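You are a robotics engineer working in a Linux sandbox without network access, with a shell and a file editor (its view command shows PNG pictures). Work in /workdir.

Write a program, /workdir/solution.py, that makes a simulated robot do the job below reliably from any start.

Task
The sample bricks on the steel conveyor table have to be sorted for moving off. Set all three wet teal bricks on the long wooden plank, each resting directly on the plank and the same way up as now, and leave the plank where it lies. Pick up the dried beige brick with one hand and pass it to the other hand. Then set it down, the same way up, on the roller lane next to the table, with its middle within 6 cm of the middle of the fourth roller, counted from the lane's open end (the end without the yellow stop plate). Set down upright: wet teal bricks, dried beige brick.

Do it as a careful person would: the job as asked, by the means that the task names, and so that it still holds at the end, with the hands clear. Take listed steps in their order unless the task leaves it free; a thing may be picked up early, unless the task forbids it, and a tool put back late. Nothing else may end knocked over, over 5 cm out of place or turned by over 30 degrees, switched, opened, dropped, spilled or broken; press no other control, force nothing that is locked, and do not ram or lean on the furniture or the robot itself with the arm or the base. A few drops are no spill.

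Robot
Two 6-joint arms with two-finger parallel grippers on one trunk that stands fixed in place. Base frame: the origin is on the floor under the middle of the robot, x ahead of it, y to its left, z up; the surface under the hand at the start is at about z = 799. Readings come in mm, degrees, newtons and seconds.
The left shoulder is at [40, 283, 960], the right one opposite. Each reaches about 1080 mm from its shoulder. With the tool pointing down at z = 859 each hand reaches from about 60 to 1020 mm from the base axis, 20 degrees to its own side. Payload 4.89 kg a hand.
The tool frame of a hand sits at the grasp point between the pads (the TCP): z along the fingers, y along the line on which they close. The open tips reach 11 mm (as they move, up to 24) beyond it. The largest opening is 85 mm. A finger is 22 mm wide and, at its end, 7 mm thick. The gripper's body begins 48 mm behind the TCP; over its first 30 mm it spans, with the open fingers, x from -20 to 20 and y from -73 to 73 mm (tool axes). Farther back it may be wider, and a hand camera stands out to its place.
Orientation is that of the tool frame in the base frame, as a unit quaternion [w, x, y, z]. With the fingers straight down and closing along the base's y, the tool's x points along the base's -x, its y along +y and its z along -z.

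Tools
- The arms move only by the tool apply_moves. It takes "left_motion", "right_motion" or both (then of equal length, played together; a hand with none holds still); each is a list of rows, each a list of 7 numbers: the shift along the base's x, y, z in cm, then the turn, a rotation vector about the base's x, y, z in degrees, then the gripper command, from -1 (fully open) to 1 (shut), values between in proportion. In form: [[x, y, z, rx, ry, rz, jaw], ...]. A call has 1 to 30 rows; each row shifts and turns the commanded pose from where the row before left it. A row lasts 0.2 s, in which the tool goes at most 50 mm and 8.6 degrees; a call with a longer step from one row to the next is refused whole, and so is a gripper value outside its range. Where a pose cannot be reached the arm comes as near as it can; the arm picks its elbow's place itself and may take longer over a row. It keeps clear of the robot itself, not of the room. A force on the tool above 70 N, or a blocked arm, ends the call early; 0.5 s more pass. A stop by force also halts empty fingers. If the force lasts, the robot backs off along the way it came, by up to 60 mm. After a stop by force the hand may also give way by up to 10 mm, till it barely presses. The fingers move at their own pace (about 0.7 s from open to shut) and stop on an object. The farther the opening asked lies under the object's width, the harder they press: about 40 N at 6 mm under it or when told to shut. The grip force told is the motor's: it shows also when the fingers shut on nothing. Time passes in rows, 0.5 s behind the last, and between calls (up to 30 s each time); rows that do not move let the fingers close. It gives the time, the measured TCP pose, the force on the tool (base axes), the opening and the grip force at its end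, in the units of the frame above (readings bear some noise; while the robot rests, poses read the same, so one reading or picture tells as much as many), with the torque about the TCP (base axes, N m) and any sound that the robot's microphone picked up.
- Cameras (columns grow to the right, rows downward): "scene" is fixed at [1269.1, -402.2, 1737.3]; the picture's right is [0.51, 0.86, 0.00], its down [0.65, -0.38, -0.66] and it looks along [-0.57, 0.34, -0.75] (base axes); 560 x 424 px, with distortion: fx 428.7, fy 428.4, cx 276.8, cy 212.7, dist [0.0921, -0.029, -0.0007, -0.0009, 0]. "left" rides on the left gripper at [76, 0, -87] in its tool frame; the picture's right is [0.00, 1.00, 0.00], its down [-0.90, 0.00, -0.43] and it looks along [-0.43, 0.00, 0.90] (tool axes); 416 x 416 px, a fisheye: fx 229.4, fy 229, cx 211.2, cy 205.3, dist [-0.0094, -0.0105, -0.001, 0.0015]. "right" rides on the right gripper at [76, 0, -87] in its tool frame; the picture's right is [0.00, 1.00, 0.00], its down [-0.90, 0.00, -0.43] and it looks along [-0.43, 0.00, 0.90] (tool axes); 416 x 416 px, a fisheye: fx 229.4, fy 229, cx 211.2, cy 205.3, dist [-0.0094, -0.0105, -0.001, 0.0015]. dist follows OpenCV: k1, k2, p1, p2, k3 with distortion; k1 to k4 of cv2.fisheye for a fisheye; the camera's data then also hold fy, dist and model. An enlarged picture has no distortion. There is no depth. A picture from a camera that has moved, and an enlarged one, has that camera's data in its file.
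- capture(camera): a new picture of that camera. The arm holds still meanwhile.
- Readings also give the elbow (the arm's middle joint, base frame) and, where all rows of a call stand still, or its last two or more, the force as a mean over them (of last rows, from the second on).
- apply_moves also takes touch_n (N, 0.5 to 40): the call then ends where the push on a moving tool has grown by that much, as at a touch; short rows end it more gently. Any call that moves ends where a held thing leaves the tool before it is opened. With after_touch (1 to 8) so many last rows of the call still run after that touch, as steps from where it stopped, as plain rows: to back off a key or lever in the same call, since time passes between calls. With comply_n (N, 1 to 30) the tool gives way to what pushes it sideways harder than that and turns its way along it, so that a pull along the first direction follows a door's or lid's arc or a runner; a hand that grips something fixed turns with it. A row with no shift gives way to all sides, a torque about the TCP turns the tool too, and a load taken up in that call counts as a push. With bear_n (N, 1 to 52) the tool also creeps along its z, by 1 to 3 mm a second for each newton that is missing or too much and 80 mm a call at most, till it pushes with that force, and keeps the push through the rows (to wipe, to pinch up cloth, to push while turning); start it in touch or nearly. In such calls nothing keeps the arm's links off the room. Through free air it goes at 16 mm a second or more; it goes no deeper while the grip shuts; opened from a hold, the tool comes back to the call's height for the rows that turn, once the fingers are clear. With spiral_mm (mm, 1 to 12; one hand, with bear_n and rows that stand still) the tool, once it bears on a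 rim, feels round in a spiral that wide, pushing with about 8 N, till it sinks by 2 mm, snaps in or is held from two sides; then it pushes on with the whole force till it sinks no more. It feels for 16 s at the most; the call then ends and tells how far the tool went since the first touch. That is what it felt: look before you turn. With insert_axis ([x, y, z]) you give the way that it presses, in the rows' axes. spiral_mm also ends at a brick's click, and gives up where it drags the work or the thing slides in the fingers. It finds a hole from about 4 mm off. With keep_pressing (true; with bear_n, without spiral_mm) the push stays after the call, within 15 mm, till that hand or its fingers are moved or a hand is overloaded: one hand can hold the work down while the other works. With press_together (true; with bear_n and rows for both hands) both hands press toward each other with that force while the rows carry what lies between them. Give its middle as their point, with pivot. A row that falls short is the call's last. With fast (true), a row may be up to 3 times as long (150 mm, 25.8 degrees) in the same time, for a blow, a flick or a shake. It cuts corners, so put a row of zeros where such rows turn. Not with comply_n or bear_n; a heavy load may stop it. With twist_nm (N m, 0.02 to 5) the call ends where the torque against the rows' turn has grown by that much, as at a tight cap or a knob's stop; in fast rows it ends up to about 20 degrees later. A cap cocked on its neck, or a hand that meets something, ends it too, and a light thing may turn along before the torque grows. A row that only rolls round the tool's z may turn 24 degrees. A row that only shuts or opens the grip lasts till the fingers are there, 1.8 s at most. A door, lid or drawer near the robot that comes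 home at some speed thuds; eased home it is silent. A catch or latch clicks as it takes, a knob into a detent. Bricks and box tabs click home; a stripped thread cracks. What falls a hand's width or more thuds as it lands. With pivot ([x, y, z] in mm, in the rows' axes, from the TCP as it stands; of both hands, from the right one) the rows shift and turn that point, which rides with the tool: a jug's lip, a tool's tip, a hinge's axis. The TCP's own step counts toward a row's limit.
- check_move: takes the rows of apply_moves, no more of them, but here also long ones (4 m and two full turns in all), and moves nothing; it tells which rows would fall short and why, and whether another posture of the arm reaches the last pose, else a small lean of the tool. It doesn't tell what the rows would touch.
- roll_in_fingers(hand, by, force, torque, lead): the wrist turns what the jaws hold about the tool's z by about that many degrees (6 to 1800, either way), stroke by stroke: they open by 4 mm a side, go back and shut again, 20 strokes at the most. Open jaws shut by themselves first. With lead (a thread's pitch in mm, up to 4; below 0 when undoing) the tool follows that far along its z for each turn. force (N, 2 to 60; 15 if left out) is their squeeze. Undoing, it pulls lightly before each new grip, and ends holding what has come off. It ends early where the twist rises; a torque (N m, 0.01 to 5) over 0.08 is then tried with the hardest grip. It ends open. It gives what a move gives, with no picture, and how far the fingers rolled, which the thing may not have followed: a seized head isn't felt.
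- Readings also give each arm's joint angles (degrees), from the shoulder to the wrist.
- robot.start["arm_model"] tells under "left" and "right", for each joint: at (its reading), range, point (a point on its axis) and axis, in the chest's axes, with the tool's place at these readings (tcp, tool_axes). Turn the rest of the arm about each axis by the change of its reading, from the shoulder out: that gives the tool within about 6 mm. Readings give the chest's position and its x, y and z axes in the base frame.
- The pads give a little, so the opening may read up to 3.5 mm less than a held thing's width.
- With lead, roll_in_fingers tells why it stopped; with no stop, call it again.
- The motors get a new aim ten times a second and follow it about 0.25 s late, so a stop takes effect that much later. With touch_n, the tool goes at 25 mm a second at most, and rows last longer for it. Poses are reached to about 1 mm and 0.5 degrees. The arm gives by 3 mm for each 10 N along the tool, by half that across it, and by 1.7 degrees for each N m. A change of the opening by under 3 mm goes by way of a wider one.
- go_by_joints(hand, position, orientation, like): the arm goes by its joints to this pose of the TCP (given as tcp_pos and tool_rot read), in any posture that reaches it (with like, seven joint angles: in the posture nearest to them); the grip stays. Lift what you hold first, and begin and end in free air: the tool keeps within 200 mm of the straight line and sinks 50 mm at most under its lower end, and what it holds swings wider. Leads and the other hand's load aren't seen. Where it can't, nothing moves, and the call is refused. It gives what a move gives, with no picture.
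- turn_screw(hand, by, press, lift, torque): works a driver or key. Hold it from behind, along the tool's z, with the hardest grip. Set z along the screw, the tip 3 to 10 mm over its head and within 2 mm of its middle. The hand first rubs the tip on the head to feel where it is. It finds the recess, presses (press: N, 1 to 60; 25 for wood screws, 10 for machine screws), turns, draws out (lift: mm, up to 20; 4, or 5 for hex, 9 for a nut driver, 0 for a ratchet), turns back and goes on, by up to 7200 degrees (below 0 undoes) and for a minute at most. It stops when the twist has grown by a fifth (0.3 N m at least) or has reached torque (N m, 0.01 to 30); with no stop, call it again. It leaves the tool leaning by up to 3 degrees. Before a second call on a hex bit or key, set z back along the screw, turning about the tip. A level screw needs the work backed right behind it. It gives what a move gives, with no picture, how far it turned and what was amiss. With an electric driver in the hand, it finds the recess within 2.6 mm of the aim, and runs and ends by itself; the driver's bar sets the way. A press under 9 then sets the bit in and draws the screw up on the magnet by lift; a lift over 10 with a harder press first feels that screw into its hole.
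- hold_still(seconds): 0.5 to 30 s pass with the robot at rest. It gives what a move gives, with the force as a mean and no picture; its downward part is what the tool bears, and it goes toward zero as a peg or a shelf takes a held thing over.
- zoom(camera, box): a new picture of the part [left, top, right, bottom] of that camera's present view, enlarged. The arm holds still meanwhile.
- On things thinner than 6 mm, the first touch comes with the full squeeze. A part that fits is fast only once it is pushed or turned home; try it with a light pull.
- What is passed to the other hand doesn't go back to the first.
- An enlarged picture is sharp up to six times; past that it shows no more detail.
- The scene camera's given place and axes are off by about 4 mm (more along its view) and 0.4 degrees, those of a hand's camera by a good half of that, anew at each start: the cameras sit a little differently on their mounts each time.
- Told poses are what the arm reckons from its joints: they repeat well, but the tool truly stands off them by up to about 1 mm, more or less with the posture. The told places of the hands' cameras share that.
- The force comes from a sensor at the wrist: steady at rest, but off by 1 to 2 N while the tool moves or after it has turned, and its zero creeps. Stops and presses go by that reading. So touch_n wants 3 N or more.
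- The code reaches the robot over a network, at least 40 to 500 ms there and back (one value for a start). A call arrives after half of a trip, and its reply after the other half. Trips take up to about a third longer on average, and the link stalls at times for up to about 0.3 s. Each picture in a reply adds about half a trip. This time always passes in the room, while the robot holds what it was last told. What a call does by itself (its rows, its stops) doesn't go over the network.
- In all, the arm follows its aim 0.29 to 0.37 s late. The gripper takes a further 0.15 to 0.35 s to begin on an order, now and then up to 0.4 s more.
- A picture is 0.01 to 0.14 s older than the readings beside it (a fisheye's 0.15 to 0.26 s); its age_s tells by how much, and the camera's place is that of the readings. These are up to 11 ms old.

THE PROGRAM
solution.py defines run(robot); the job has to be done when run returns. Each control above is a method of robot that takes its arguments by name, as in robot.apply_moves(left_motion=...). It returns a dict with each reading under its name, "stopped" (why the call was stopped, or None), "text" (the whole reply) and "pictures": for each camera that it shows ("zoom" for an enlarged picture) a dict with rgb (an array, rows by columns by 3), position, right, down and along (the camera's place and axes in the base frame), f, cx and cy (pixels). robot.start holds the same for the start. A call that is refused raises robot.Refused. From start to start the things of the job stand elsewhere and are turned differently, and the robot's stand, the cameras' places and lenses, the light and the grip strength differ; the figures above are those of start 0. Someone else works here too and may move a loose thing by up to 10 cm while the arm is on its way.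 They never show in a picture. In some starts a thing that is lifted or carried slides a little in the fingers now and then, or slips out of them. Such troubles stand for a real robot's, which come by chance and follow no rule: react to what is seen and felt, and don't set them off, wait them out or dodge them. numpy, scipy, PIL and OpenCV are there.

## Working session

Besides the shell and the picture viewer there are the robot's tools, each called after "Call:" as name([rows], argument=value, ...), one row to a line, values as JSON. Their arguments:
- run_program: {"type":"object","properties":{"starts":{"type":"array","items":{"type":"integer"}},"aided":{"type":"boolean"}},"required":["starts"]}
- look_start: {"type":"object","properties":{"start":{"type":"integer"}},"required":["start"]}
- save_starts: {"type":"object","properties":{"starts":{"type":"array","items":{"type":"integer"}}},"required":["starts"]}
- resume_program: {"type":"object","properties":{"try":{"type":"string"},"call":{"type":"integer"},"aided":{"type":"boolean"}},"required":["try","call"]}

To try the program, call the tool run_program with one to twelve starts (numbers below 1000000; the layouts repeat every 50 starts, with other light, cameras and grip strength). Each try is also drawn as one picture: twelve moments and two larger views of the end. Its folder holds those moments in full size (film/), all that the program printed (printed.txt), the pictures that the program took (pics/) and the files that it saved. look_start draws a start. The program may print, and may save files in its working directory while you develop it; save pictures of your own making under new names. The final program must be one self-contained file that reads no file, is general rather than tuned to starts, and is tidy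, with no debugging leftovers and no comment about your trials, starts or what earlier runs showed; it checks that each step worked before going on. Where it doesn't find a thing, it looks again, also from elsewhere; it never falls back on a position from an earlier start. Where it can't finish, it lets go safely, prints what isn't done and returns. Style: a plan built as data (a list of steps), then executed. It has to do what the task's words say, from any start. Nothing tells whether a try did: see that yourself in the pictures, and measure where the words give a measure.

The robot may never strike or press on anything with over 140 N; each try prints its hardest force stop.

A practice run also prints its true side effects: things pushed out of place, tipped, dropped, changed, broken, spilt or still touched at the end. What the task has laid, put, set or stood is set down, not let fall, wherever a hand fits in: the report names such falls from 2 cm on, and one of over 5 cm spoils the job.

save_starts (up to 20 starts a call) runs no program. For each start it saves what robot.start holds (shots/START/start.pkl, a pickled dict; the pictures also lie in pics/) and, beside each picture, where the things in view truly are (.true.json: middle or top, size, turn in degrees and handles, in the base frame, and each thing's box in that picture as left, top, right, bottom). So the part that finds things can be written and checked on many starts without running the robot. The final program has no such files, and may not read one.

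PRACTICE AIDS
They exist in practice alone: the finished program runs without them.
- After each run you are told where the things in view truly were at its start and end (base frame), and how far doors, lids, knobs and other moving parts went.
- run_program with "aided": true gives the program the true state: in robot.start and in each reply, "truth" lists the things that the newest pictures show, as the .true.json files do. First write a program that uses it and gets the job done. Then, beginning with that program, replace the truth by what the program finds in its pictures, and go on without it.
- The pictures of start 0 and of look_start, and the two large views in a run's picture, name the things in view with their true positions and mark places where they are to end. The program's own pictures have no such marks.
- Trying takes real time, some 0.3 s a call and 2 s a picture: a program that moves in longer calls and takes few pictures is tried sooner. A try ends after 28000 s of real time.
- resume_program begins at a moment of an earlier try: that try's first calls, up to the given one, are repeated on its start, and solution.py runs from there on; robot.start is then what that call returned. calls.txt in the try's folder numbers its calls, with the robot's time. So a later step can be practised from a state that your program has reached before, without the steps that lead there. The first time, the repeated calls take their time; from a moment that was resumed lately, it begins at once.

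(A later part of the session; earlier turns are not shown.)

View /workdir/dev/m0.png

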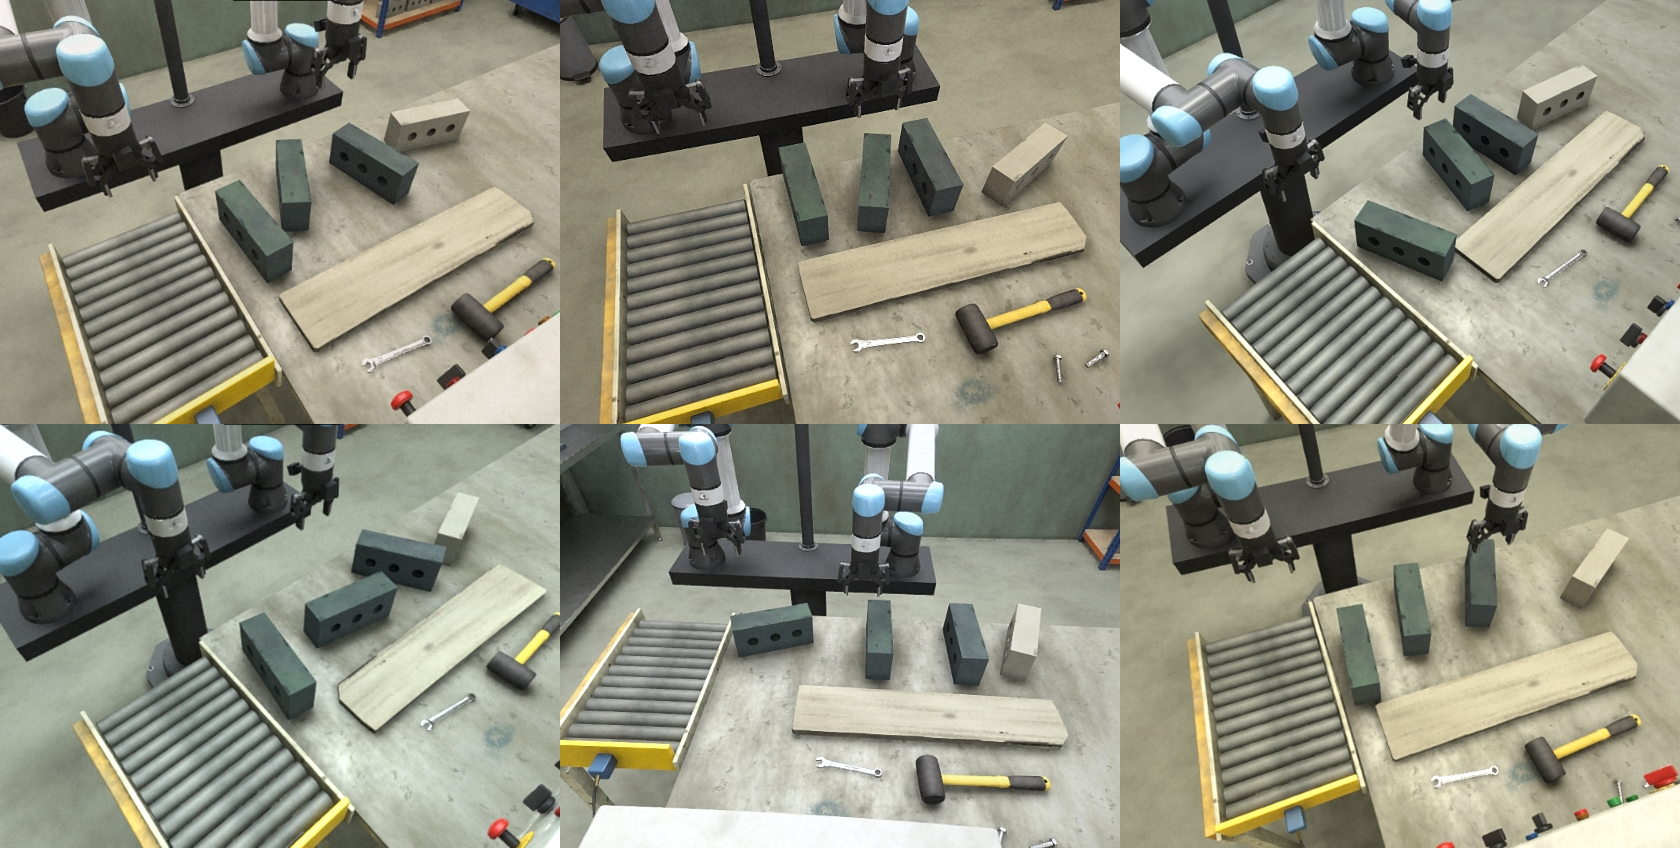

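View /workdir/dev/m1.png

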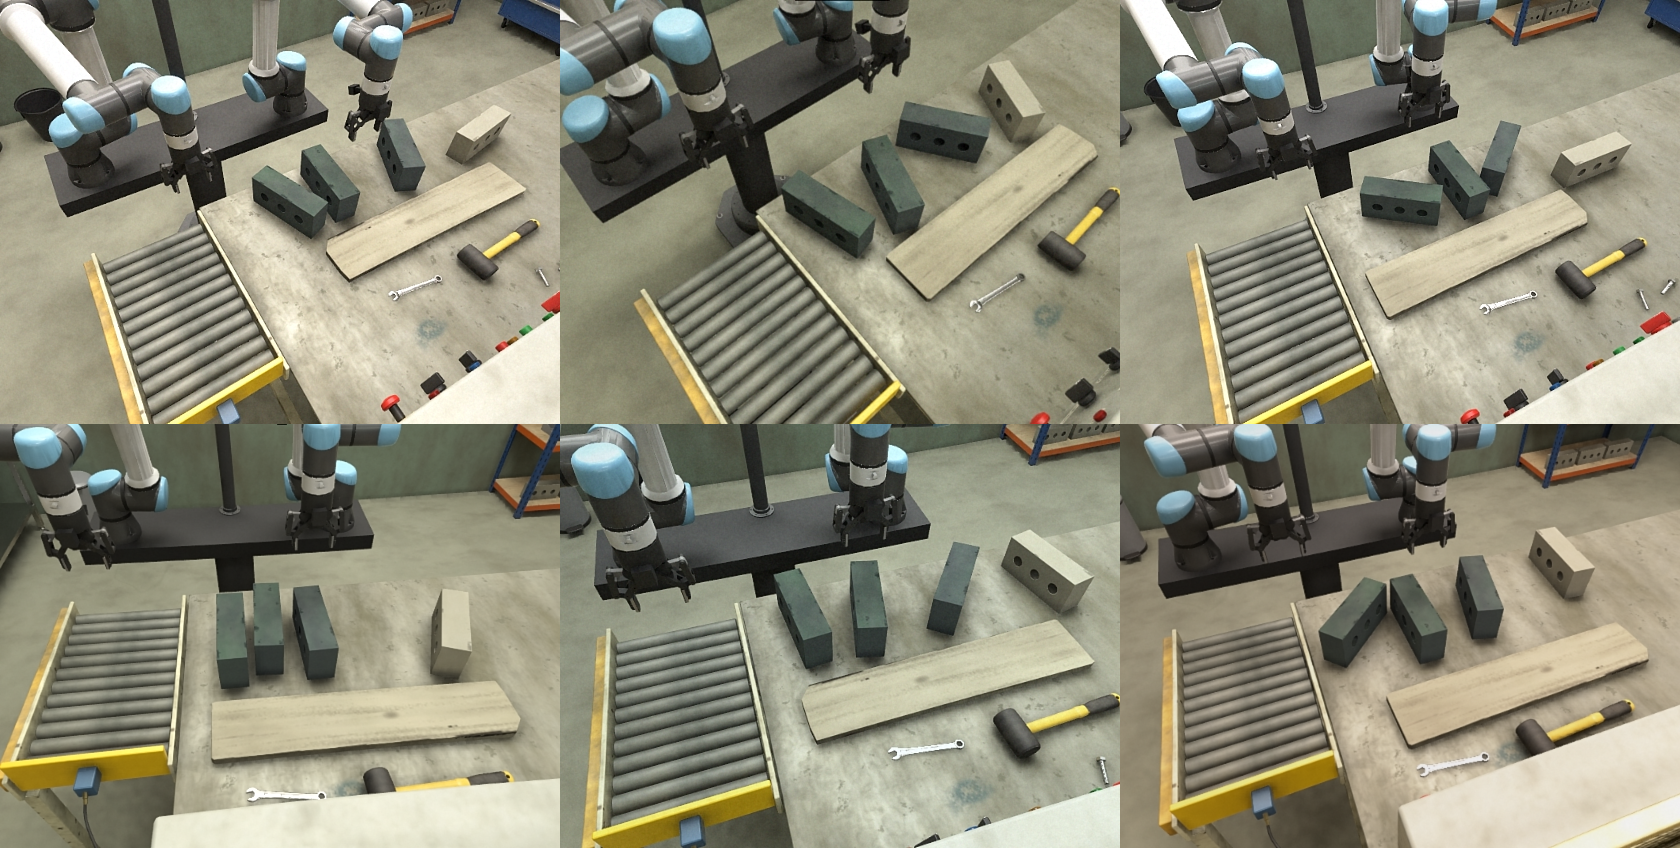

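View /workdir/dev/m3.png

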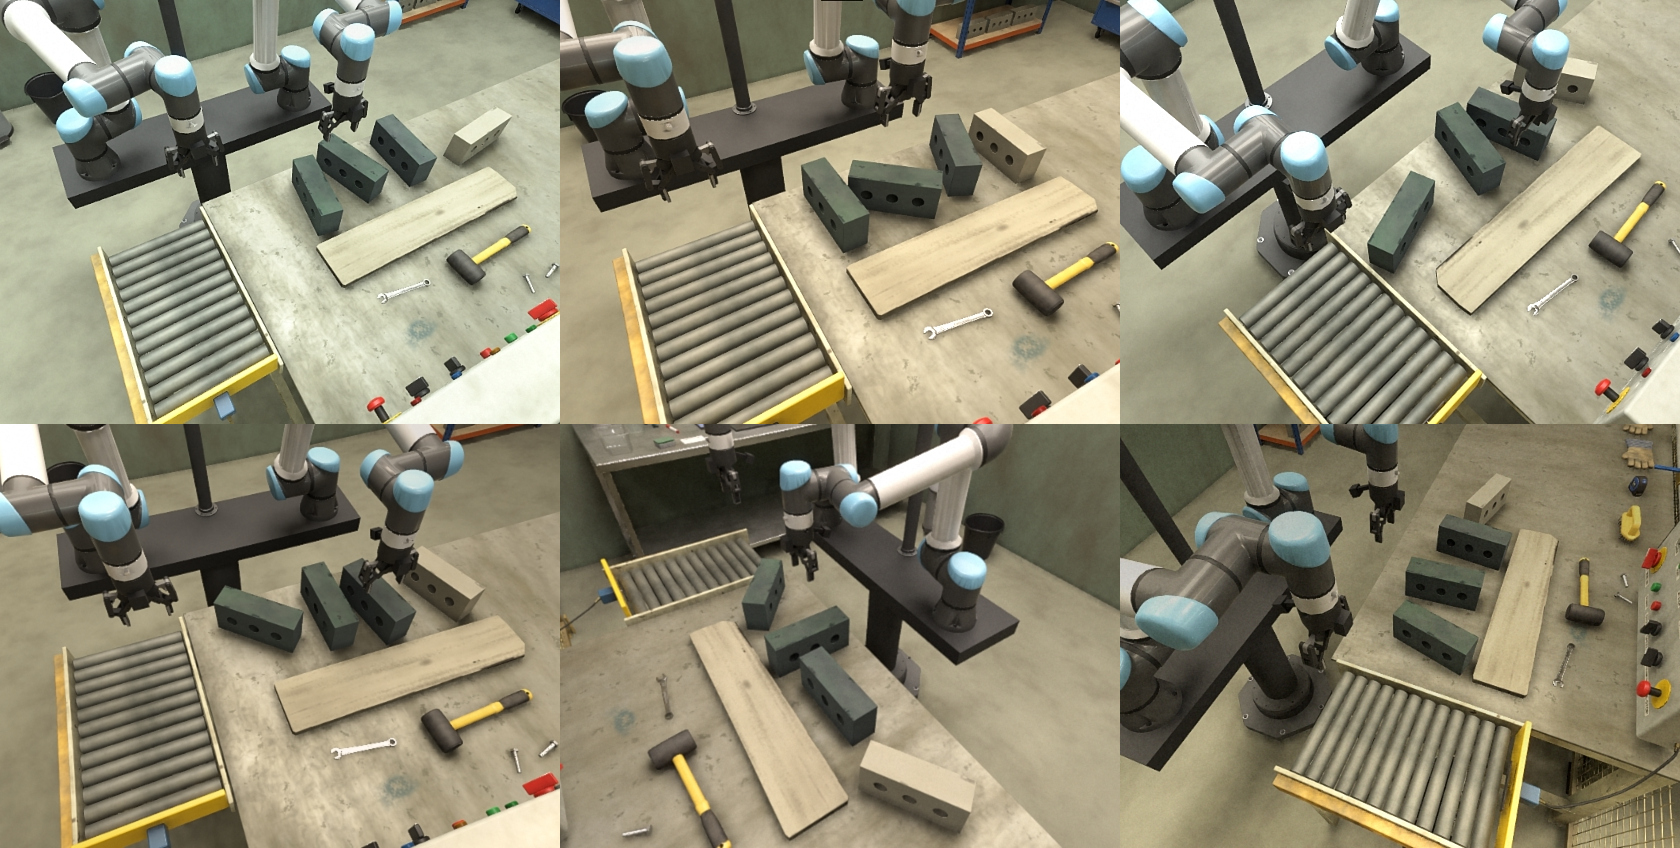

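View /workdir/dev/m4.png

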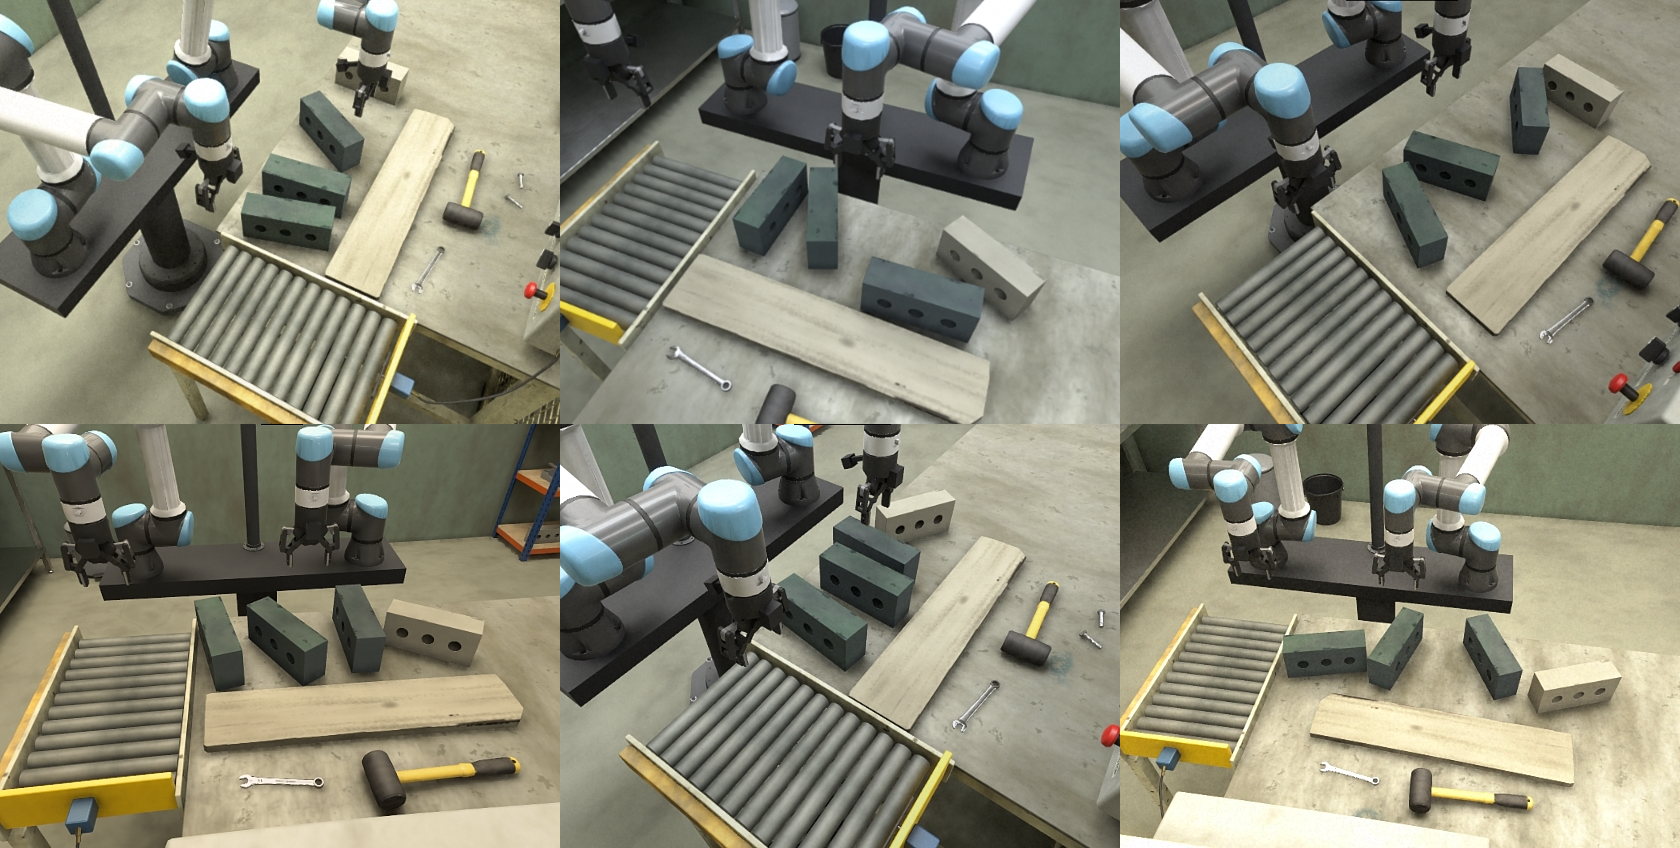

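```bash
cd /workdir; cat > dev/base.py <<'E'
import numpy as np, pickle, cv2
from scipy.spatial.transform import Rotation as Rot
np.set_printoptions(precision=2,suppress=True,linewidth=200)
def tool(yaw,lean=0.0):
    # yaw 0: camera toward -x ; lean>0: fingers point away from camera side
    return Rot.from_euler('z',yaw,degrees=True)*Rot.from_euler('y',180-lean,degrees=True)
class Bot:
    def __init__(s,robot):
        s.r=robot; s.last=robot.start; s.jaw={'left':-1,'right':-1}; s.truth=robot.start.get('truth')
    def pos(s,h): return np.array(s.last[h+'_tcp_pos'],float)
    def rot(s,h):
        w,x,y,z=s.last[h+'_tool_rot']; return Rot.from_quat([x,y,z,w])
    def note(s,rep):
        s.last=rep
        if rep.get('truth'): s.truth=rep['truth']
        return rep
    def show(s,tag,h):
        l=s.last
        print(tag,h,'t',l['time_s'],'p',l[h+'_tcp_pos'],'eul',s.rot(h).as_euler('zyx',degrees=True),'F',l[h+'_wrist_force'],'M',l[h+'_moment'],'w',l[h+'_grip_width'],'g',l[h+'_grasp_force'],'stop',l['stopped'],'pics',list(l.get('pictures',{})))
    def rows(s,h,p,R,step=40,ang=7):
        d=np.asarray(p,float)-s.pos(h); w=(R*s.rot(h).inv()).as_rotvec(degrees=True)
        n=int(max(1,np.ceil(np.linalg.norm(d)/step),np.ceil(np.linalg.norm(w)/ang)))
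        return [[*(d/n/10),*(w/n),s.jaw[h]] for _ in range(n)]
    def go(s,h,p,R,step=40,ang=7,**k):
        rows=[[float(v) for v in r] for r in s.rows(h,p,R,step,ang)]
        for i in range(0,len(rows),30):
            s.note(s.r.apply_moves(**{h+'_motion':rows[i:i+30]},**k))
            if s.last['stopped']: break
        return s.last
    def rel(s,h,d,n=1,**k):
        return s.note(s.r.apply_moves(**{h+'_motion':[[d[0]/n/10,d[1]/n/10,d[2]/n/10,0,0,0,s.jaw[h]]]*n},**k))
    def grip(s,h,v,n=3):
        s.jaw[h]=v; return s.rel(h,[0,0,0],n)
    def things(s,name): return [t for t in s.truth if t['name']==name]
def project(pic,P):
    d=np.asarray(P,float)-pic['position']; x,y,z=d@pic['right'],d@pic['down'],d@pic['along']
    return pic['cx']+pic['f']*x/z, pic['cy']+pic['f']*y/z
E
cat dev/base.py - > solution.py <<'E'
def run(robot):
    b=Bot(robot); print(type(b.truth), str(b.truth)[:300])
    sc=robot.start['pictures']['scene']
    wet=sorted(b.things('wet brick'),key=lambda t:t['centre'][1]); pl=b.things('wooden plank')[0]
    rep=b.go('right',[750,-200,1150],tool(-30)); print(rep['text']); print(rep.keys()); b.show('a','right')
    u,v=project(sc,b.pos('right')+[0,0,80]); z=robot.zoom(camera='scene',box=[int(u-70),int(v-70),int(u+70),int(v+70)]); print(z['text']); print(z.keys(),{k:(v if k!='rgb' else v.shape) for k,v in z['pictures']['zoom'].items()})
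    b.go('right',[750,-200,1150],tool(60))
    robot.zoom(camera='scene',box=[int(u-70),int(v-70),int(u+70),int(v+70)])
    b.go('right',[450,-500,1150],tool(0))
    t=wet[2]; c=np.array(t['centre']); yaw=(t['yaw']+90)%180-90
    b.go('left',[c[0],c[1],1050],tool(yaw)); c2=robot.capture(camera='left'); print(c2['text'],c2.keys())
    b.go('left',[c[0],c[1],950],tool(yaw)); robot.capture(camera='left')
    b.go('left',[c[0],c[1],895],tool(yaw),touch_n=8); b.show('down','left')
    b.grip('left',1); b.show('grip','left')
    for i in range(5):
        b.rel('left',[0,0,10]); b.show('lift','left')
    b.note(robot.hold_still(seconds=2)); b.show('hold','left'); print(b.last['text'])
    robot.capture(camera='left')
    print(robot.check_move(left_motion=[[30,0,0,0,0,0,1],[30,0,0,0,0,0,1]]))
    b.go('left',[pl['centre'][0],c[1],b.pos('left')[2]],tool(0),step=25); b.show('over','left')
    b.rel('left',[0,0,-50],10,touch_n=10); b.show('touch','left'); print(b.last['text'])
    for i in range(3):
        b.rel('left',[0,0,-2]); b.show('dn','left')
    b.grip('left',-1); b.show('open','left')
    b.rel('left',[0,0,100],4); b.show('up','left')
    t=b.things('dried brick')[0]; c=np.array(t['centre']); yaw=(t['yaw']+90)%180-90
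    b.go('left',[c[0],c[1],1000],tool(yaw))
    for off in (0,20,40,60):
        e=np.array([np.cos(np.radians(yaw)),np.sin(np.radians(yaw)),0])
        p=c+e*off
        b.go('left',[p[0],p[1],950],tool(yaw)); b.go('left',[p[0],p[1],890],tool(yaw),touch_n=8); b.show(f'down {off}','left')
        b.grip('left',1); b.show('grip','left')
        b.rel('left',[0,0,50],5); b.show('lift','left')
        b.note(robot.hold_still(seconds=3)); b.show('hold','left')
        b.note(robot.capture(camera='scene')); print(b.things('dried brick'))
        b.rel('left',[0,0,-50],10); b.show('set','left'); b.grip('left',-1); b.rel('left',[0,0,60],2)
E
```

```text
(no output)
```

Call:
run_program(starts=[0], aided=true)

```text
start 0: the program ran to its end; ended at 120 s after 63 calls; force stops 0; side effects: none; picture: runs/003_start0/film.png
truly, at the start (base frame, mm): wet brick middle [581.0, 338.0, 860.0], turned -167.0 degrees; wooden plank middle [889.0, 250.0, 811.0], turned 0.0 degrees; wet brick middle [630.0, -90.0, 860.0], turned -177.0 degrees; wet brick middle [537.0, 87.0, 860.0], turned -27.0 degrees; dried brick middle [528.0, 605.0, 856.0], turned 77.0 degrees; roller lane top [520.0, -380.0, 800.0], turned -90.0 degrees; fourth lane roller middle [557.0, -380.0, 780.0], turned to 0.0 degrees (shut 0.0, open 360.0); fifth lane roller middle [601.0, -380.0, 780.0], turned to 0.0 degrees (shut 0.0, open 360.0); third lane roller middle [513.0, -380.0, 780.0], turned to 0.0 degrees (shut 0.0, open 360.0); sixth lane roller middle [645.0, -380.0, 780.0], turned to 0.0 degrees (shut 0.0, open 360.0); second lane roller middle [469.0, -380.0, 780.0], turned to 0.0 degrees (shut 0.0, open 360.0); seventh lane roller middle [689.0, -380.0, 780.0],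 turned to 0.0 degrees (shut 0.0, open 360.0); first lane roller middle [425.0, -380.0, 780.0], turned to 0.0 degrees (shut 0.0, open 360.0); eighth lane roller middle [733.0, -380.0, 780.0], turned to 0.0 degrees (shut 0.0, open 360.0); ninth lane roller middle [777.0, -380.0, 780.0], turned to 0.0 degrees (shut 0.0, open 360.0); tenth lane roller middle [821.0, -380.0, 780.0], turned to 0.0 degrees (shut 0.0, open 360.0)
truly, at the end (base frame, mm): wet brick middle [890.0, 338.0, 882.0], turned 180.0 degrees; wooden plank middle [889.0, 250.0, 811.0], turned 0.0 degrees; wet brick middle [630.0, -90.0, 860.0], turned -177.0 degrees; wet brick middle [537.0, 87.0, 860.0], turned -27.0 degrees; dried brick middle [530.0, 611.0, 856.0], turned 77.0 degrees; roller lane top [520.0, -380.0, 800.0], turned -90.0 degrees; second lane roller middle [469.0, -380.0, 780.0], turned to 0.0 degrees (shut 0.0, open 360.0); first lane roller middle [425.0, -380.0, 780.0], turned to 0.0 degrees (shut 0.0, open 360.0); third lane roller middle [513.0, -380.0, 780.0], turned to 0.0 degrees (shut 0.0, open 360.0); fourth lane roller middle [557.0, -380.0, 780.0], turned to 0.0 degrees (shut 0.0, open 360.0); fifth lane roller middle [601.0, -380.0, 780.0], turned to 0.0 degrees (shut 0.0, open 360.0); sixth lane roller middle [645.0, -380.0, 780.0], turned to 0.0 degrees (shut 0.0, open 360.0)
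truly, parts that move: fourth lane roller turns from 0 (shut) to 360 (open) degrees: 0 at the start, 0 to 0 on the way, 0 at the end; fifth lane roller turns from 0 (shut) to 360 (open) degrees: 0 at the start, 0 to 0 on the way, 0 at the end; third lane roller turns from 0 (shut) to 360 (open) degrees: 0 at the start, 0 to 0 on the way, 0 at the end; sixth lane roller turns from 0 (shut) to 360 (open) degrees: 0 at the start, 0 to 0 on the way, 0 at the end; second lane roller turns from 0 (shut) to 360 (open) degrees: 0 at the start, 0 to 0 on the way, 0 at the end; seventh lane roller turns from 0 (shut) to 360 (open) degrees: 0 at the start, 0 to 0 on the way, 0 at the end; first lane roller turns from 0 (shut) to 360 (open) degrees: 0 at the start, 0 to 0 on the way, 0 at the end; eighth lane roller turns from 0 (shut) to 360 (open) degrees: 0 at the start, 0 to 0 on the way, 0 at the end
, 0.02, 0.01] w 85.3 g 0.1 stop None pics []
grip left t 69.2 p [533.2, 624.3, 890.3] eul [103.07   0.32 179.96] F [4.3, 2.1, 0.3] M [-0.01, 0.2, -0.17] w 71.3 g 39.7 stop None pics []
lift left t 71.0 p [532.4, 624.8, 939.3] eul [ 103.07    0.27 -179.05] F [-1.2, -0.1, -30.6] M [0.52, -0.29, -0.01] w 71.3 g 39.7 stop None pics []
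hold left t 74.6 p [532.3, 624.6, 939.6] eul [103.07   0.16 179.98] F [0.0, 0.1, -30.9] M [0.4, -0.09, -0.02] w 71.3 g 39.9 stop None pics []
[{'name': 'dried brick', 'centre': [529.0, 612.0, 899.0], 'size': [239.0, 71.0, 113.0], 'yaw': 77.0, 'tilt': 15, 'foot_top_z': [813.0, 984.0]}]
set left t 77.7 p [533.5, 625.9, 894.1] eul [103.07  -0.09 179.19] F [-1.7, 2.8, -9.8] M [-0.52, -0.25, 0.16] w 71.3 g 39.6 stop None pics []
down 40 left t 85.7 p [536.8, 643.9, 890.6] eul [ 102.98    0.02 -179.84] F [-0.4, 1.4, 0.8] M [-0.18, -0.05, 0.03] w 85.3 g 0.0 stop None pics []
grip left t 88.4 p [536.7, 644.1, 890.8] eul [102.91   0.05 179.75] F [-0.2, 0.7, 3.5] M [0.0, 1.11, -0.11] w 71.3 g 40.6 stop None pics []
lift left t 90.3 p [536.8, 645.0, 940.3] eul [ 103.07    0.13 -179.61] F [-1.0, 0.4, -27.5] M [0.3, -0.16, -0.07] w 71.3 g 39.9 stop None pics []
hold left t 94.0 p [537.1, 645.1, 940.8] eul [ 103.07    0.02 -179.84] F [-0.6, -0.5, -26.8] M [0.24, -0.08, -0.06] w 71.3 g 39.7 stop None pics []
[{'name': 'dried brick', 'centre': [530.0, 616.0, 893.0], 'size': [239.0, 71.0, 113.0], 'yaw': 77.0, 'tilt': 20, 'foot_top_z': [800.0, 986.0]}]
set left t 97.0 p [537.6, 646.3, 893.0] eul [102.91  -0.07 179.36] F [0.0, 4.6, -15.1] M [-0.56, -0.27, -0.01] w 71.3 g 39.7 stop None pics []
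down 60 left t 105.5 p [541.7, 663.7, 890.8] eul [ 102.82   -0.3  -179.8 ] F [0.3, 0.5, 0.4] M [-0.08, 0.07, 0.0] w 85.3 g 0.1 stop None pics []
grip left t 107.5 p [541.8, 663.9, 890.4] eul [ 102.91   -0.32 -179.96] F [6.0, 1.0, -0.4] M [-0.1, 0.4, 0.32] w 71.3 g 40.4 stop None pics []
lift left t 109.3 p [540.9, 663.4, 938.2] eul [ 103.24   -0.09 -179.34] F [-0.6, -2.3, -25.4] M [0.44, -0.21, -0.15] w 71.3 g 39.6 stop None pics []
hold left t 112.9 p [542.1, 663.7, 939.9] eul [ 103.4   -0.1 -179.5] F [-1.4, -1.4, -24.9] M [0.26, -0.07, -0.26] w 71.3 g 39.8 stop None pics []
[{'name': 'dried brick', 'centre': [531.0, 617.0, 889.0], 'size': [239.0, 71.0, 113.0], 'yaw': 77.0, 'tilt': 17, 'foot_top_z': [800.0, 978.0]}]
set left t 116.0 p [542.6, 666.1, 893.5] eul [102.82  -0.2  179.7 ] F [0.0, 5.0, -16.5] M [-0.36, -0.11, -0.15] w 71.3 g 39.9 stop None pics []
```

```bash
cd /workdir; ls runs runs/003_start0 runs/003_start0/pics; head -c 9000 runs/003_start0/printed.txt
```

```text
runs:
003_start0

runs/003_start0:
calls.txt
film
film.png
pics
printed.txt
solution.py

runs/003_start0/pics:
000_left.json
000_left.png
000_right.json
000_right.png
000_scene.json
000_scene.png
002_zoom.json
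002_zoom.png
005_zoom.json
005_zoom.png
009_left.json
009_left.png
011_left.json
011_left.png
022_left.json
022_left.png
042_scene.json
042_scene.png
054_scene.json
054_scene.png
066_scene.json
066_scene.png
078_scene.json
078_scene.png
<class 'list'> [{'name': 'wet brick', 'centre': [581.0, 338.0, 860.0], 'size': [254.0, 76.0, 120.0], 'yaw': -167.0, 'tilt': 0, 'foot_top_z': [800.0, 920.0]}, {'name': 'wooden plank', 'centre': [889.0, 250.0, 811.0], 'size': [160.0, 740.0, 22.0], 'yaw': 0.0, 'tilt': 0, 'foot_top_z': [800.0, 822.0]}, {'name': 'wet b
time_s: 1.9
left_tcp_pos: [516.3, 217.9, 1143.3]
left_tool_rot: [0.0, 0.0, 1.0, 0.0]
left_wrist_force: [-0.3, 0.0, -0.4]
left_moment: [0.0, -0.03, -0.01]
left_grip_width: 85.3
left_grasp_force: 0.1
left_joint angles: [8.3, -1.5, 0.0, 91.5, 90.0, 90.0, 8.3]
left_elbow: [48.1, 414.9, 1384.9]
right_tcp_pos: [749.3, -198.5, 1149.4]
right_tool_rot: [0.001, 0.256, 0.967, 0.0]
right_wrist_force: [0.5, 0.3, -0.4]
right_moment: [-0.04, 0.07, -0.02]
right_grip_width: 85.3
right_grasp_force: 0.0
right_joint angles: [7.2, 32.1, 0.0, 47.5, 79.6, 90.1, 36.8]
right_elbow: [283.0, -384.9, 1319.9]
right joints allow a turn about the tool's z of: [130.0, -210.0]
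chest position: [0.1, 0.0, 959.9]
chest axes: [[1.0, 0.0001, 0.0], [-0.0001, 1.0, 0.0], [0.0, 0.0, 1.0]]
dict_keys(['stopped', 'text', 'time_s', 'left_tcp_pos', 'left_tool_rot', 'left_wrist_force', 'left_moment', 'left_grip_width', 'left_grasp_force', 'left_joint angles', 'left_elbow', 'right_tcp_pos', 'right_tool_rot', 'right_wrist_force', 'right_moment', 'right_grip_width', 'right_grasp_force', 'right_joint angles', 'right_elbow', "right joints allow a turn about the tool's z of", 'chest position', 'chest axes', 'truth', 'pictures'])
a right t 1.9 p [749.3, -198.5, 1149.4] eul [-150.34    0.11  179.97] F [0.5, 0.3, -0.4] M [-0.04, 0.07, -0.02] w 85.3 g 0.0 stop None pics []
3.02 times; it has an f, cx and cy of its own
dict_keys(['stopped', 'text', '3.02 times; it has an f, cx and cy of its own', 'truth', 'pictures']) {'position': array([1269.1, -402.2, 1737.3]), 'right': array([0.51, 0.86, 0.  ]), 'down': array([ 0.65, -0.38, -0.66]), 'along': array([-0.57,  0.34, -0.75]), 'f': 1292.6, 'cx': 434.6, 'cy': 349.5, 'age_s': 0.084, 'rgb': (420, 560, 3)}
taken dict_keys(['stopped', 'text', 'taken', 'truth', 'pictures'])
down left t 15.5 p [581.0, 338.0, 895.4] eul [ 166.67    0.   -180.  ] F [0.4, -0.3, -0.1] M [0.06, 0.03, 0.01] w 85.3 g 0.0 stop None pics []
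grip left t 17.3 p [580.9, 338.0, 895.3] eul [ 166.79   -0.01 -179.89] F [2.7, -2.0, -0.3] M [1.12, 0.67, -0.5] w 76.0 g 40.5 stop None pics []
lift left t 18.3 p [580.2, 338.0, 895.0] eul [ 166.79   -0.35 -179.93] F [0.0, 0.0, -21.7] M [-0.31, -0.45, -0.2] w 76.0 g 39.8 stop None pics []
lift left t 19.6 p [580.6, 337.9, 913.9] eul [166.67  -0.34 179.96] F [-0.1, -0.1, -35.0] M [0.08, 0.06, -0.02] w 76.0 g 39.2 stop None pics []
lift left t 20.6 p [581.0, 337.7, 924.5] eul [ 166.67    0.1  -179.87] F [0.4, -0.6, -39.0] M [0.07, 0.08, -0.01] w 76.0 g 39.9 stop None pics []
lift left t 21.6 p [581.2, 338.5, 934.7] eul [ 166.67    0.1  -179.87] F [-0.3, -0.4, -38.9] M [0.07, -0.06, -0.02] w 76.0 g 39.3 stop None pics []
lift left t 22.6 p [581.3, 338.4, 944.4] eul [ 166.67    0.1  -179.87] F [0.0, -0.6, -39.0] M [0.12, -0.02, 0.0] w 76.0 g 39.4 stop None pics []
hold left t 25.2 p [581.1, 337.9, 944.4] eul [ 166.67    0.1  -179.87] F [0.4, -0.7, -39.3] M [0.09, 0.05, -0.01] w 76.0 g 38.8 stop None pics []
time_s: 25.2
left_tcp_pos: [581.1, 337.9, 944.4]
left_tool_rot: [0.001, -0.116, 0.993, 0.001]
left_wrist_force: [0.4, -0.7, -39.3]
left_mean force: [0.28, -0.5, -39.17]
left_moment: [0.09, 0.05, -0.01]
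left_grip_width: 76.0
left_grasp_force: 38.8
left_joint angles: [-5.7, 9.2, 0.0, 110.3, 119.6, 90.1, 7.7]
left_elbow: [128.2, 419.8, 1380.0]
right_tcp_pos: [450.3, -498.7, 1150.5]
right_tool_rot: [-0.002, -0.003, 1.0, -0.001]
right_wrist_force: [0.1, 0.2, -0.3]
right_mean force: [0.04, 0.02, -0.21]
right_moment: [-0.01, 0.01, 0.0]
right_grip_width: 85.3
right_grasp_force: 0.1
right_joint angles: [-31.1, -15.9, 0.0, 102.4, 86.4, 90.1, -31.4]
right_elbow: [-35.9, -354.0, 1368.9]
chest position: [0.9, 0.6, 960.2]
chest axes: [[1.0, 0.0, -0.0007], [0.0, 1.0, -0.0004], [0.0007, 0.0004, 1.0]]
{'stopped': None, 'text': 'left hand would fall short: row 2 (row 2: joint 3 at its end (1 is at the shoulder); short by 227.0 mm and 0.0 degrees; no clear posture reaches the last pose from here)', 'left hand would fall short': 'row 2 (row 2: joint 3 at its end (1 is at the shoulder); short by 227.0 mm and 0.0 degrees; no clear posture reaches the last pose from here)', 'truth': [{'name': 'wet brick', 'centre': [581.0, 338.0, 909.0], 'size': [254.0, 76.0, 120.0], 'yaw': -167.0, 'tilt': 0, 'foot_top_z': [848.0, 970.0]}, {'name': 'wooden plank', 'centre': [889.0, 250.0, 811.0], 'size': [160.0, 740.0, 22.0], 'yaw': 0.0, 'tilt': 0, 'foot_top_z': [800.0, 822.0]}, {'name': 'wet brick', 'centre': [630.0, -90.0, 860.0], 'size': [254.0, 76.0, 120.0], 'yaw': -177.0, 'tilt': 0, 'foot_top_z': [800.0, 920.0]}, {'name': 'wet brick', 'centre': [537.0, 87.0, 860.0], 'size': [254.0, 76.0, 120.0], 'yaw': -27.0, 'tilt': 0, 'foot_top_z': [800.0, 920.0]}, {'name': 'dried brick', 'centre': [528.0, 605.0, 856.0], 'size': [239.0, 71.0, 113.0], 'yaw': 77.0, 'tilt': 0, 'foot_top_z': [800.0, 913.0]}, {'name': 'roller lane', 'top': [520.0, -380.0, 800.0], 'size': [300.0, 200.0], 'yaw': -90.0}, {'name': 'second lane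 roller', 'centre': [469.0, -380.0, 780.0], 'moves': 'turns', 'axis': [0.0, 1.0, 0.0], 'pivot': [469.0, -380.0, 780.0], 'now': 0.0, 'shut_open': [0.0, 360.0]}, {'name': 'first lane roller', 'centre': [425.0, -380.0, 780.0], 'moves': 'turns', 'axis': [0.0, 1.0, 0.0], 'pivot': [425.0, -380.0, 780.0], 'now': 0.0, 'shut_open': [0.0, 360.0]}, {'name': 'third lane roller', 'centre': [513.0, -380.0, 780.0], 'moves': 'turns', 'axis': [0.0, 1.0, 0.0], 'pivot': [513.0, -380.0, 780.0], 'now': 0.0, 'shut_open': [0.0, 360.0]}, {'name': 'fourth lane roller', 'centre': [557.0, -380.0, 780.0], 'moves': 'turns', 'axis': [0.0, 1.0, 0.0], 'pivot': [557.0, -380.0, 780.0], 'now': 0.0, 'shut_open': [0.0, 360.0]}, {'name': 'fifth lane roller', 'centre': [601.0, -380.0, 780.0], 'moves': 'turns', 'axis': [0.0, 1.0, 0.0], 'pivot': [601.0, -380.0, 780.0], 'now': 0.0, 'shut_open': [0.0, 360.0]}, {'name': 'sixth lane roller', 'centre': [645.0, -380.0, 780.0], 'moves': 'turns', 'axis': [0.0, 1.0, 0.0], 'pivot': [645.0, -380.0, 780.0], 'now': 0.0, 'shut_open': [0.0, 360.0]}], 'pictures': {}}
over left t 29.9 p [889.7, 337.7, 944.7] eul [180.    -0.11 179.89] F [0.1, 0.4, -39.2] M [-0.04, -0.01, 0.01] w 76.0 g 38.9 stop None pics []
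touch left t 32.3 p [889.4, 337.7, 917.2] eul [-179.88   -0.23 -179.77] F [0.3, -2.4, -30.9] M [0.05, -0.03, 0.03] w 76.0 g 39.8 stop stopped in row 9 (left hand): the force on the tool changed by as much as was asked; the commanded pose now lies on the row's line, as far along as the tool got pics []
time_s: 32.3
left_tcp_pos: [889.4, 337.7, 917.2]
left_tool_rot: [-0.002, 0.001, 1.0, 0.002]
left_wrist_force: [0.3, -2.4, -30.9]
left_moment: [0.05, -0.03, 0.03]
left_grip_width: 76.0
left_grasp_force: 39.8
left_joint angles: [-3.5, 52.1, 0.0, 46.8, 98.7, 90.2, -3.6]
left_elbow: [394.9, 433.8, 1220.8]
right_tcp_pos: [450.5, -498.8, 1150.3]
right_tool_rot: [-0.002, -0.003, 1.0, -0.001]
right_wrist_force: [0.2, -0.6, -0.8]
right_moment: [0.1, 0.01, -0.01]
right_grip_width: 85.3
right_grasp_force: 0.0
right_joint angles: [-31.1, -15.9, 0.0, 102.4, 86.4, 90.2, -31.4]
right_elbow: [-35.9, -354.0, 1368.9]
left joints allow a turn about the tool's z of: [170.0, -170.0]
chest position: [1.1, 0.4, 960.2]
chest axes: [[1.0, 0.0, -0.0009], [0.0, 1.0, -0.0003], [0.0009, 0.0003, 1.0]]
stopped in row 9 (left hand): the force on the tool changed by as much as was asked; the commanded pose now lies on the row's line, as far along as the tool got
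dn left t 33.4 p [888.9, 337.9, 917.2] eul [-179.88   -0.23 -179.77] F [1.8, -0.6, -28.7] M [0.23, 0.35, 0.03] w 76.0 g 38.5 stop None pics []
dn left t 34.4 p [888.9, 337.9, 917.2] eul [-179.89   -0.11 -179.77] F [-3.3, -1.0, -26.5] M [0.39, -0.28, -0.12] w 76.0 g 39.4 stop None pics []
dn left t 35.4 p [888.9, 337.9, 917.3] eul [-179.89    0.   -179.77] F [-2.9, -2.1, -21.9] M [0.29, -0.01, -0.14] w 76.0 g 39.5 stop None pics []
open left t 39.0 p [889.5, 337.2, 915.0] eul [-179.89   -0.11 -179.77] F [-0.1, -0.3, 1.1] M [0.04, 0.0, 0.01] w 85.3 g 0.0 stop None pics []
up left t 40.6 p [889.4, 337.2, 1009.0] eul [-179.89    0.   -179.77] F [0.0, -0.1, 0.8] M [0.03, -0.01, 0.01] w 85.3 g 0.1 stop None pics []
down 0 left t 48.1 p [528.8, 605.3, 890.1] eul [103.07  -0.02 179.84] F [0.4, -0.6, 0.4] M [0.1, 0.04, -0.01] w 85.3 g 0.1 stop None pics []
grip left t 50.5 p [528.2, 605.5, 890.0] eul [103.07  -0.02 179.84] F [0.3, 0.2, 0.3] M [-0.19, -0.44, 0.13] w 71.3 g 39.8 stop None pics []
lift left t 52.4 p [528.4, 605.5, 939.5] eul [103.07  -0.18 179.86] F [0.2, -0.3, -31.1] M [0.08, 0.0, -0.02] w 71.3 g 39.4 stop None pics []
hold left t 56.0 p [528.6, 605.6, 939.6] eul [103.07  -0.18 179.86] F [0.3, -0.6, -30.7] M [0.11, 0.02, -0.01] w 71.3 g 
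```

```bash
cd /workdir/runs/003_start0/pics; python3 -c "
from PIL import Image
import numpy as np
a=[np.array(Image.open(f).convert('RGB')) for f in ['002_zoom.png','005_zoom.png']]
b=[np.array(Image.open(f).convert('RGB')) for f in ['009_left.png','011_left.png','022_left.png']]
W=1248
top=np.hstack(a); top=np.pad(top,((0,0),(0,W-top.shape[1]),(0,0)))
Image.fromarray(np.vstack([top,np.hstack(b)])).save('/workdir/dev/v.png')
"; cat 002_zoom.json; echo; cat 009_left.json; head -20 ../calls.txt | cut -c1-200
```

```text
{"position": [1269.1, -402.2, 1737.3], "right": [0.51, 0.8602, 0.0], "down": [0.6475, -0.3839, -0.6583], "along": [-0.5662, 0.3357, -0.7528], "f": 1292.6, "cx": 434.6, "cy": 349.5, "age_s": 0.084}
{"position": [507.2, 321.8, 1136.6], "right": [-0.2216, 0.9751, 0.0001], "down": [0.8804, 0.2, 0.43], "along": [0.4193, 0.0955, -0.9028], "f": 229.4, "cx": 211.2, "cy": 205.3, "fy": 229.0, "dist": [-0.0094, -0.0105, -0.001, 0.0015], "model": "fisheye", "age_s": 0.211}1 1.9 s apply_moves
2 2.1 s zoom
3 5.6 s apply_moves
4 5.7 s zoom
5 8.8 s apply_moves
6 10.6 s apply_moves
7 10.8 s capture
8 12.2 s apply_moves
9 12.4 s capture
10 15.5 s apply_moves
11 17.3 s apply_moves
12 18.3 s apply_moves
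13 19.6 s apply_moves
14 20.6 s apply_moves
15 21.6 s apply_moves
16 22.6 s apply_moves
17 25.2 s hold_still
18 25.4 s capture
19 25.6 s check_move
20 29.9 s apply_moves
```

View /workdir/dev/v.png

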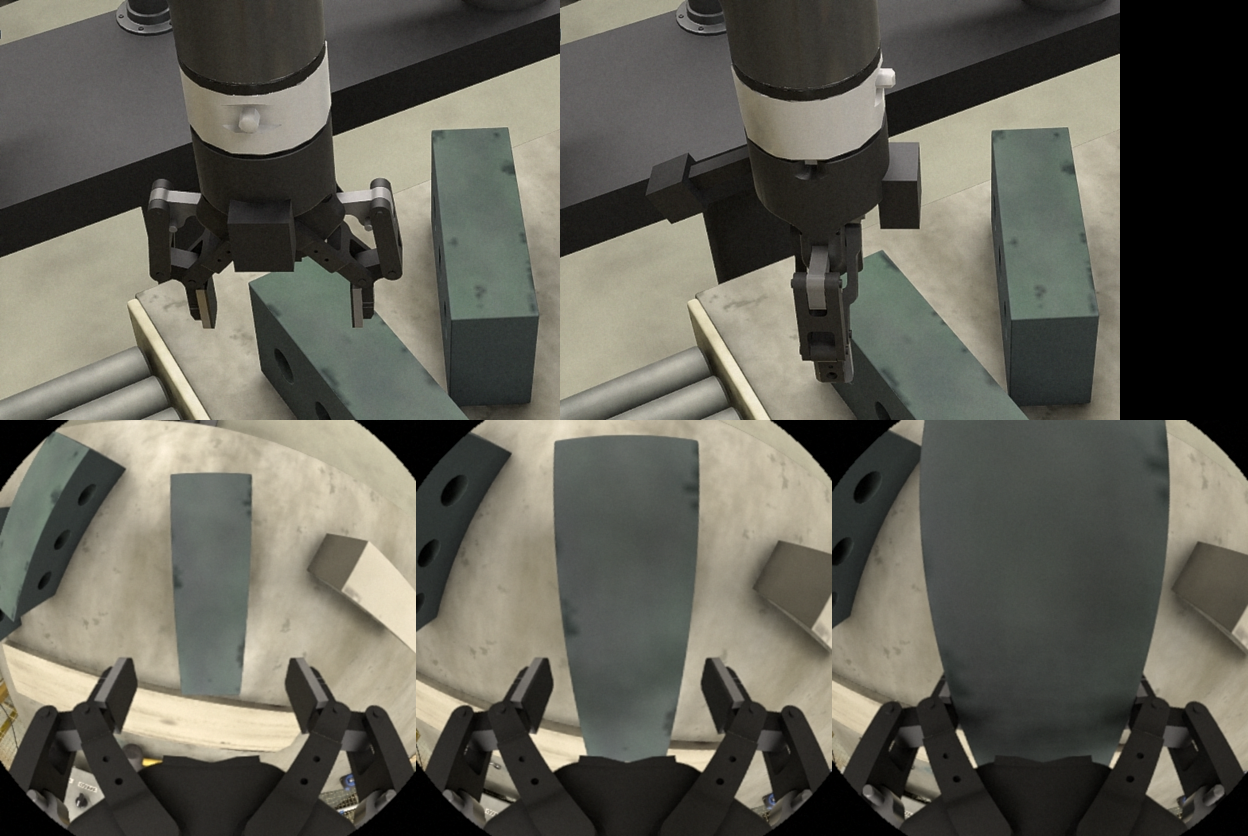

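```bash
cd /workdir; cat > dev/grid.py <<'E'
import sys,json; sys.path.insert(0,'dev')
from base import *
from PIL import Image
out=[]
for f,yaw,plane in(('002_zoom',-30,'y'),('005_zoom',60,'x')):
    pic={k:np.array(v) for k,v in json.load(open(f'runs/003_start0/pics/{f}.json')).items()}
    im=np.array(Image.open(f'runs/003_start0/pics/{f}.png').convert('RGB')); S=2.2
    im=(255*(im/255.)**0.6).astype(np.uint8)
    im=cv2.resize(im,None,fx=S,fy=S,interpolation=cv2.INTER_CUBIC)
    R=tool(yaw); p=np.array([749.5,-199,1149.5])
    def px(a,z):
        q=[0,a,z] if plane=='y' else [a,0,z]
        u,v=project(pic,p+R.apply(q)); return int((u+.5)*S),int((v+.5)*S)
    for a in range(-100,101,20):
        cv2.line(im,px(a,20),px(a,-160),(255,255,0),1); cv2.putText(im,str(a),px(a,28),0,0.4,(255,0,0),1)
    for z in range(-160,21,20):
        cv2.line(im,px(-100,z),px(100,z),(255,255,0),1); cv2.putText(im,str(z),px(103,z),0,0.4,(255,0,0),1)
    out.append(im[100:860,100:1000])
Image.fromarray(np.hstack(out)).save('dev/v.png')
E
python3 dev/grid.py
```

```text
(no output)
```

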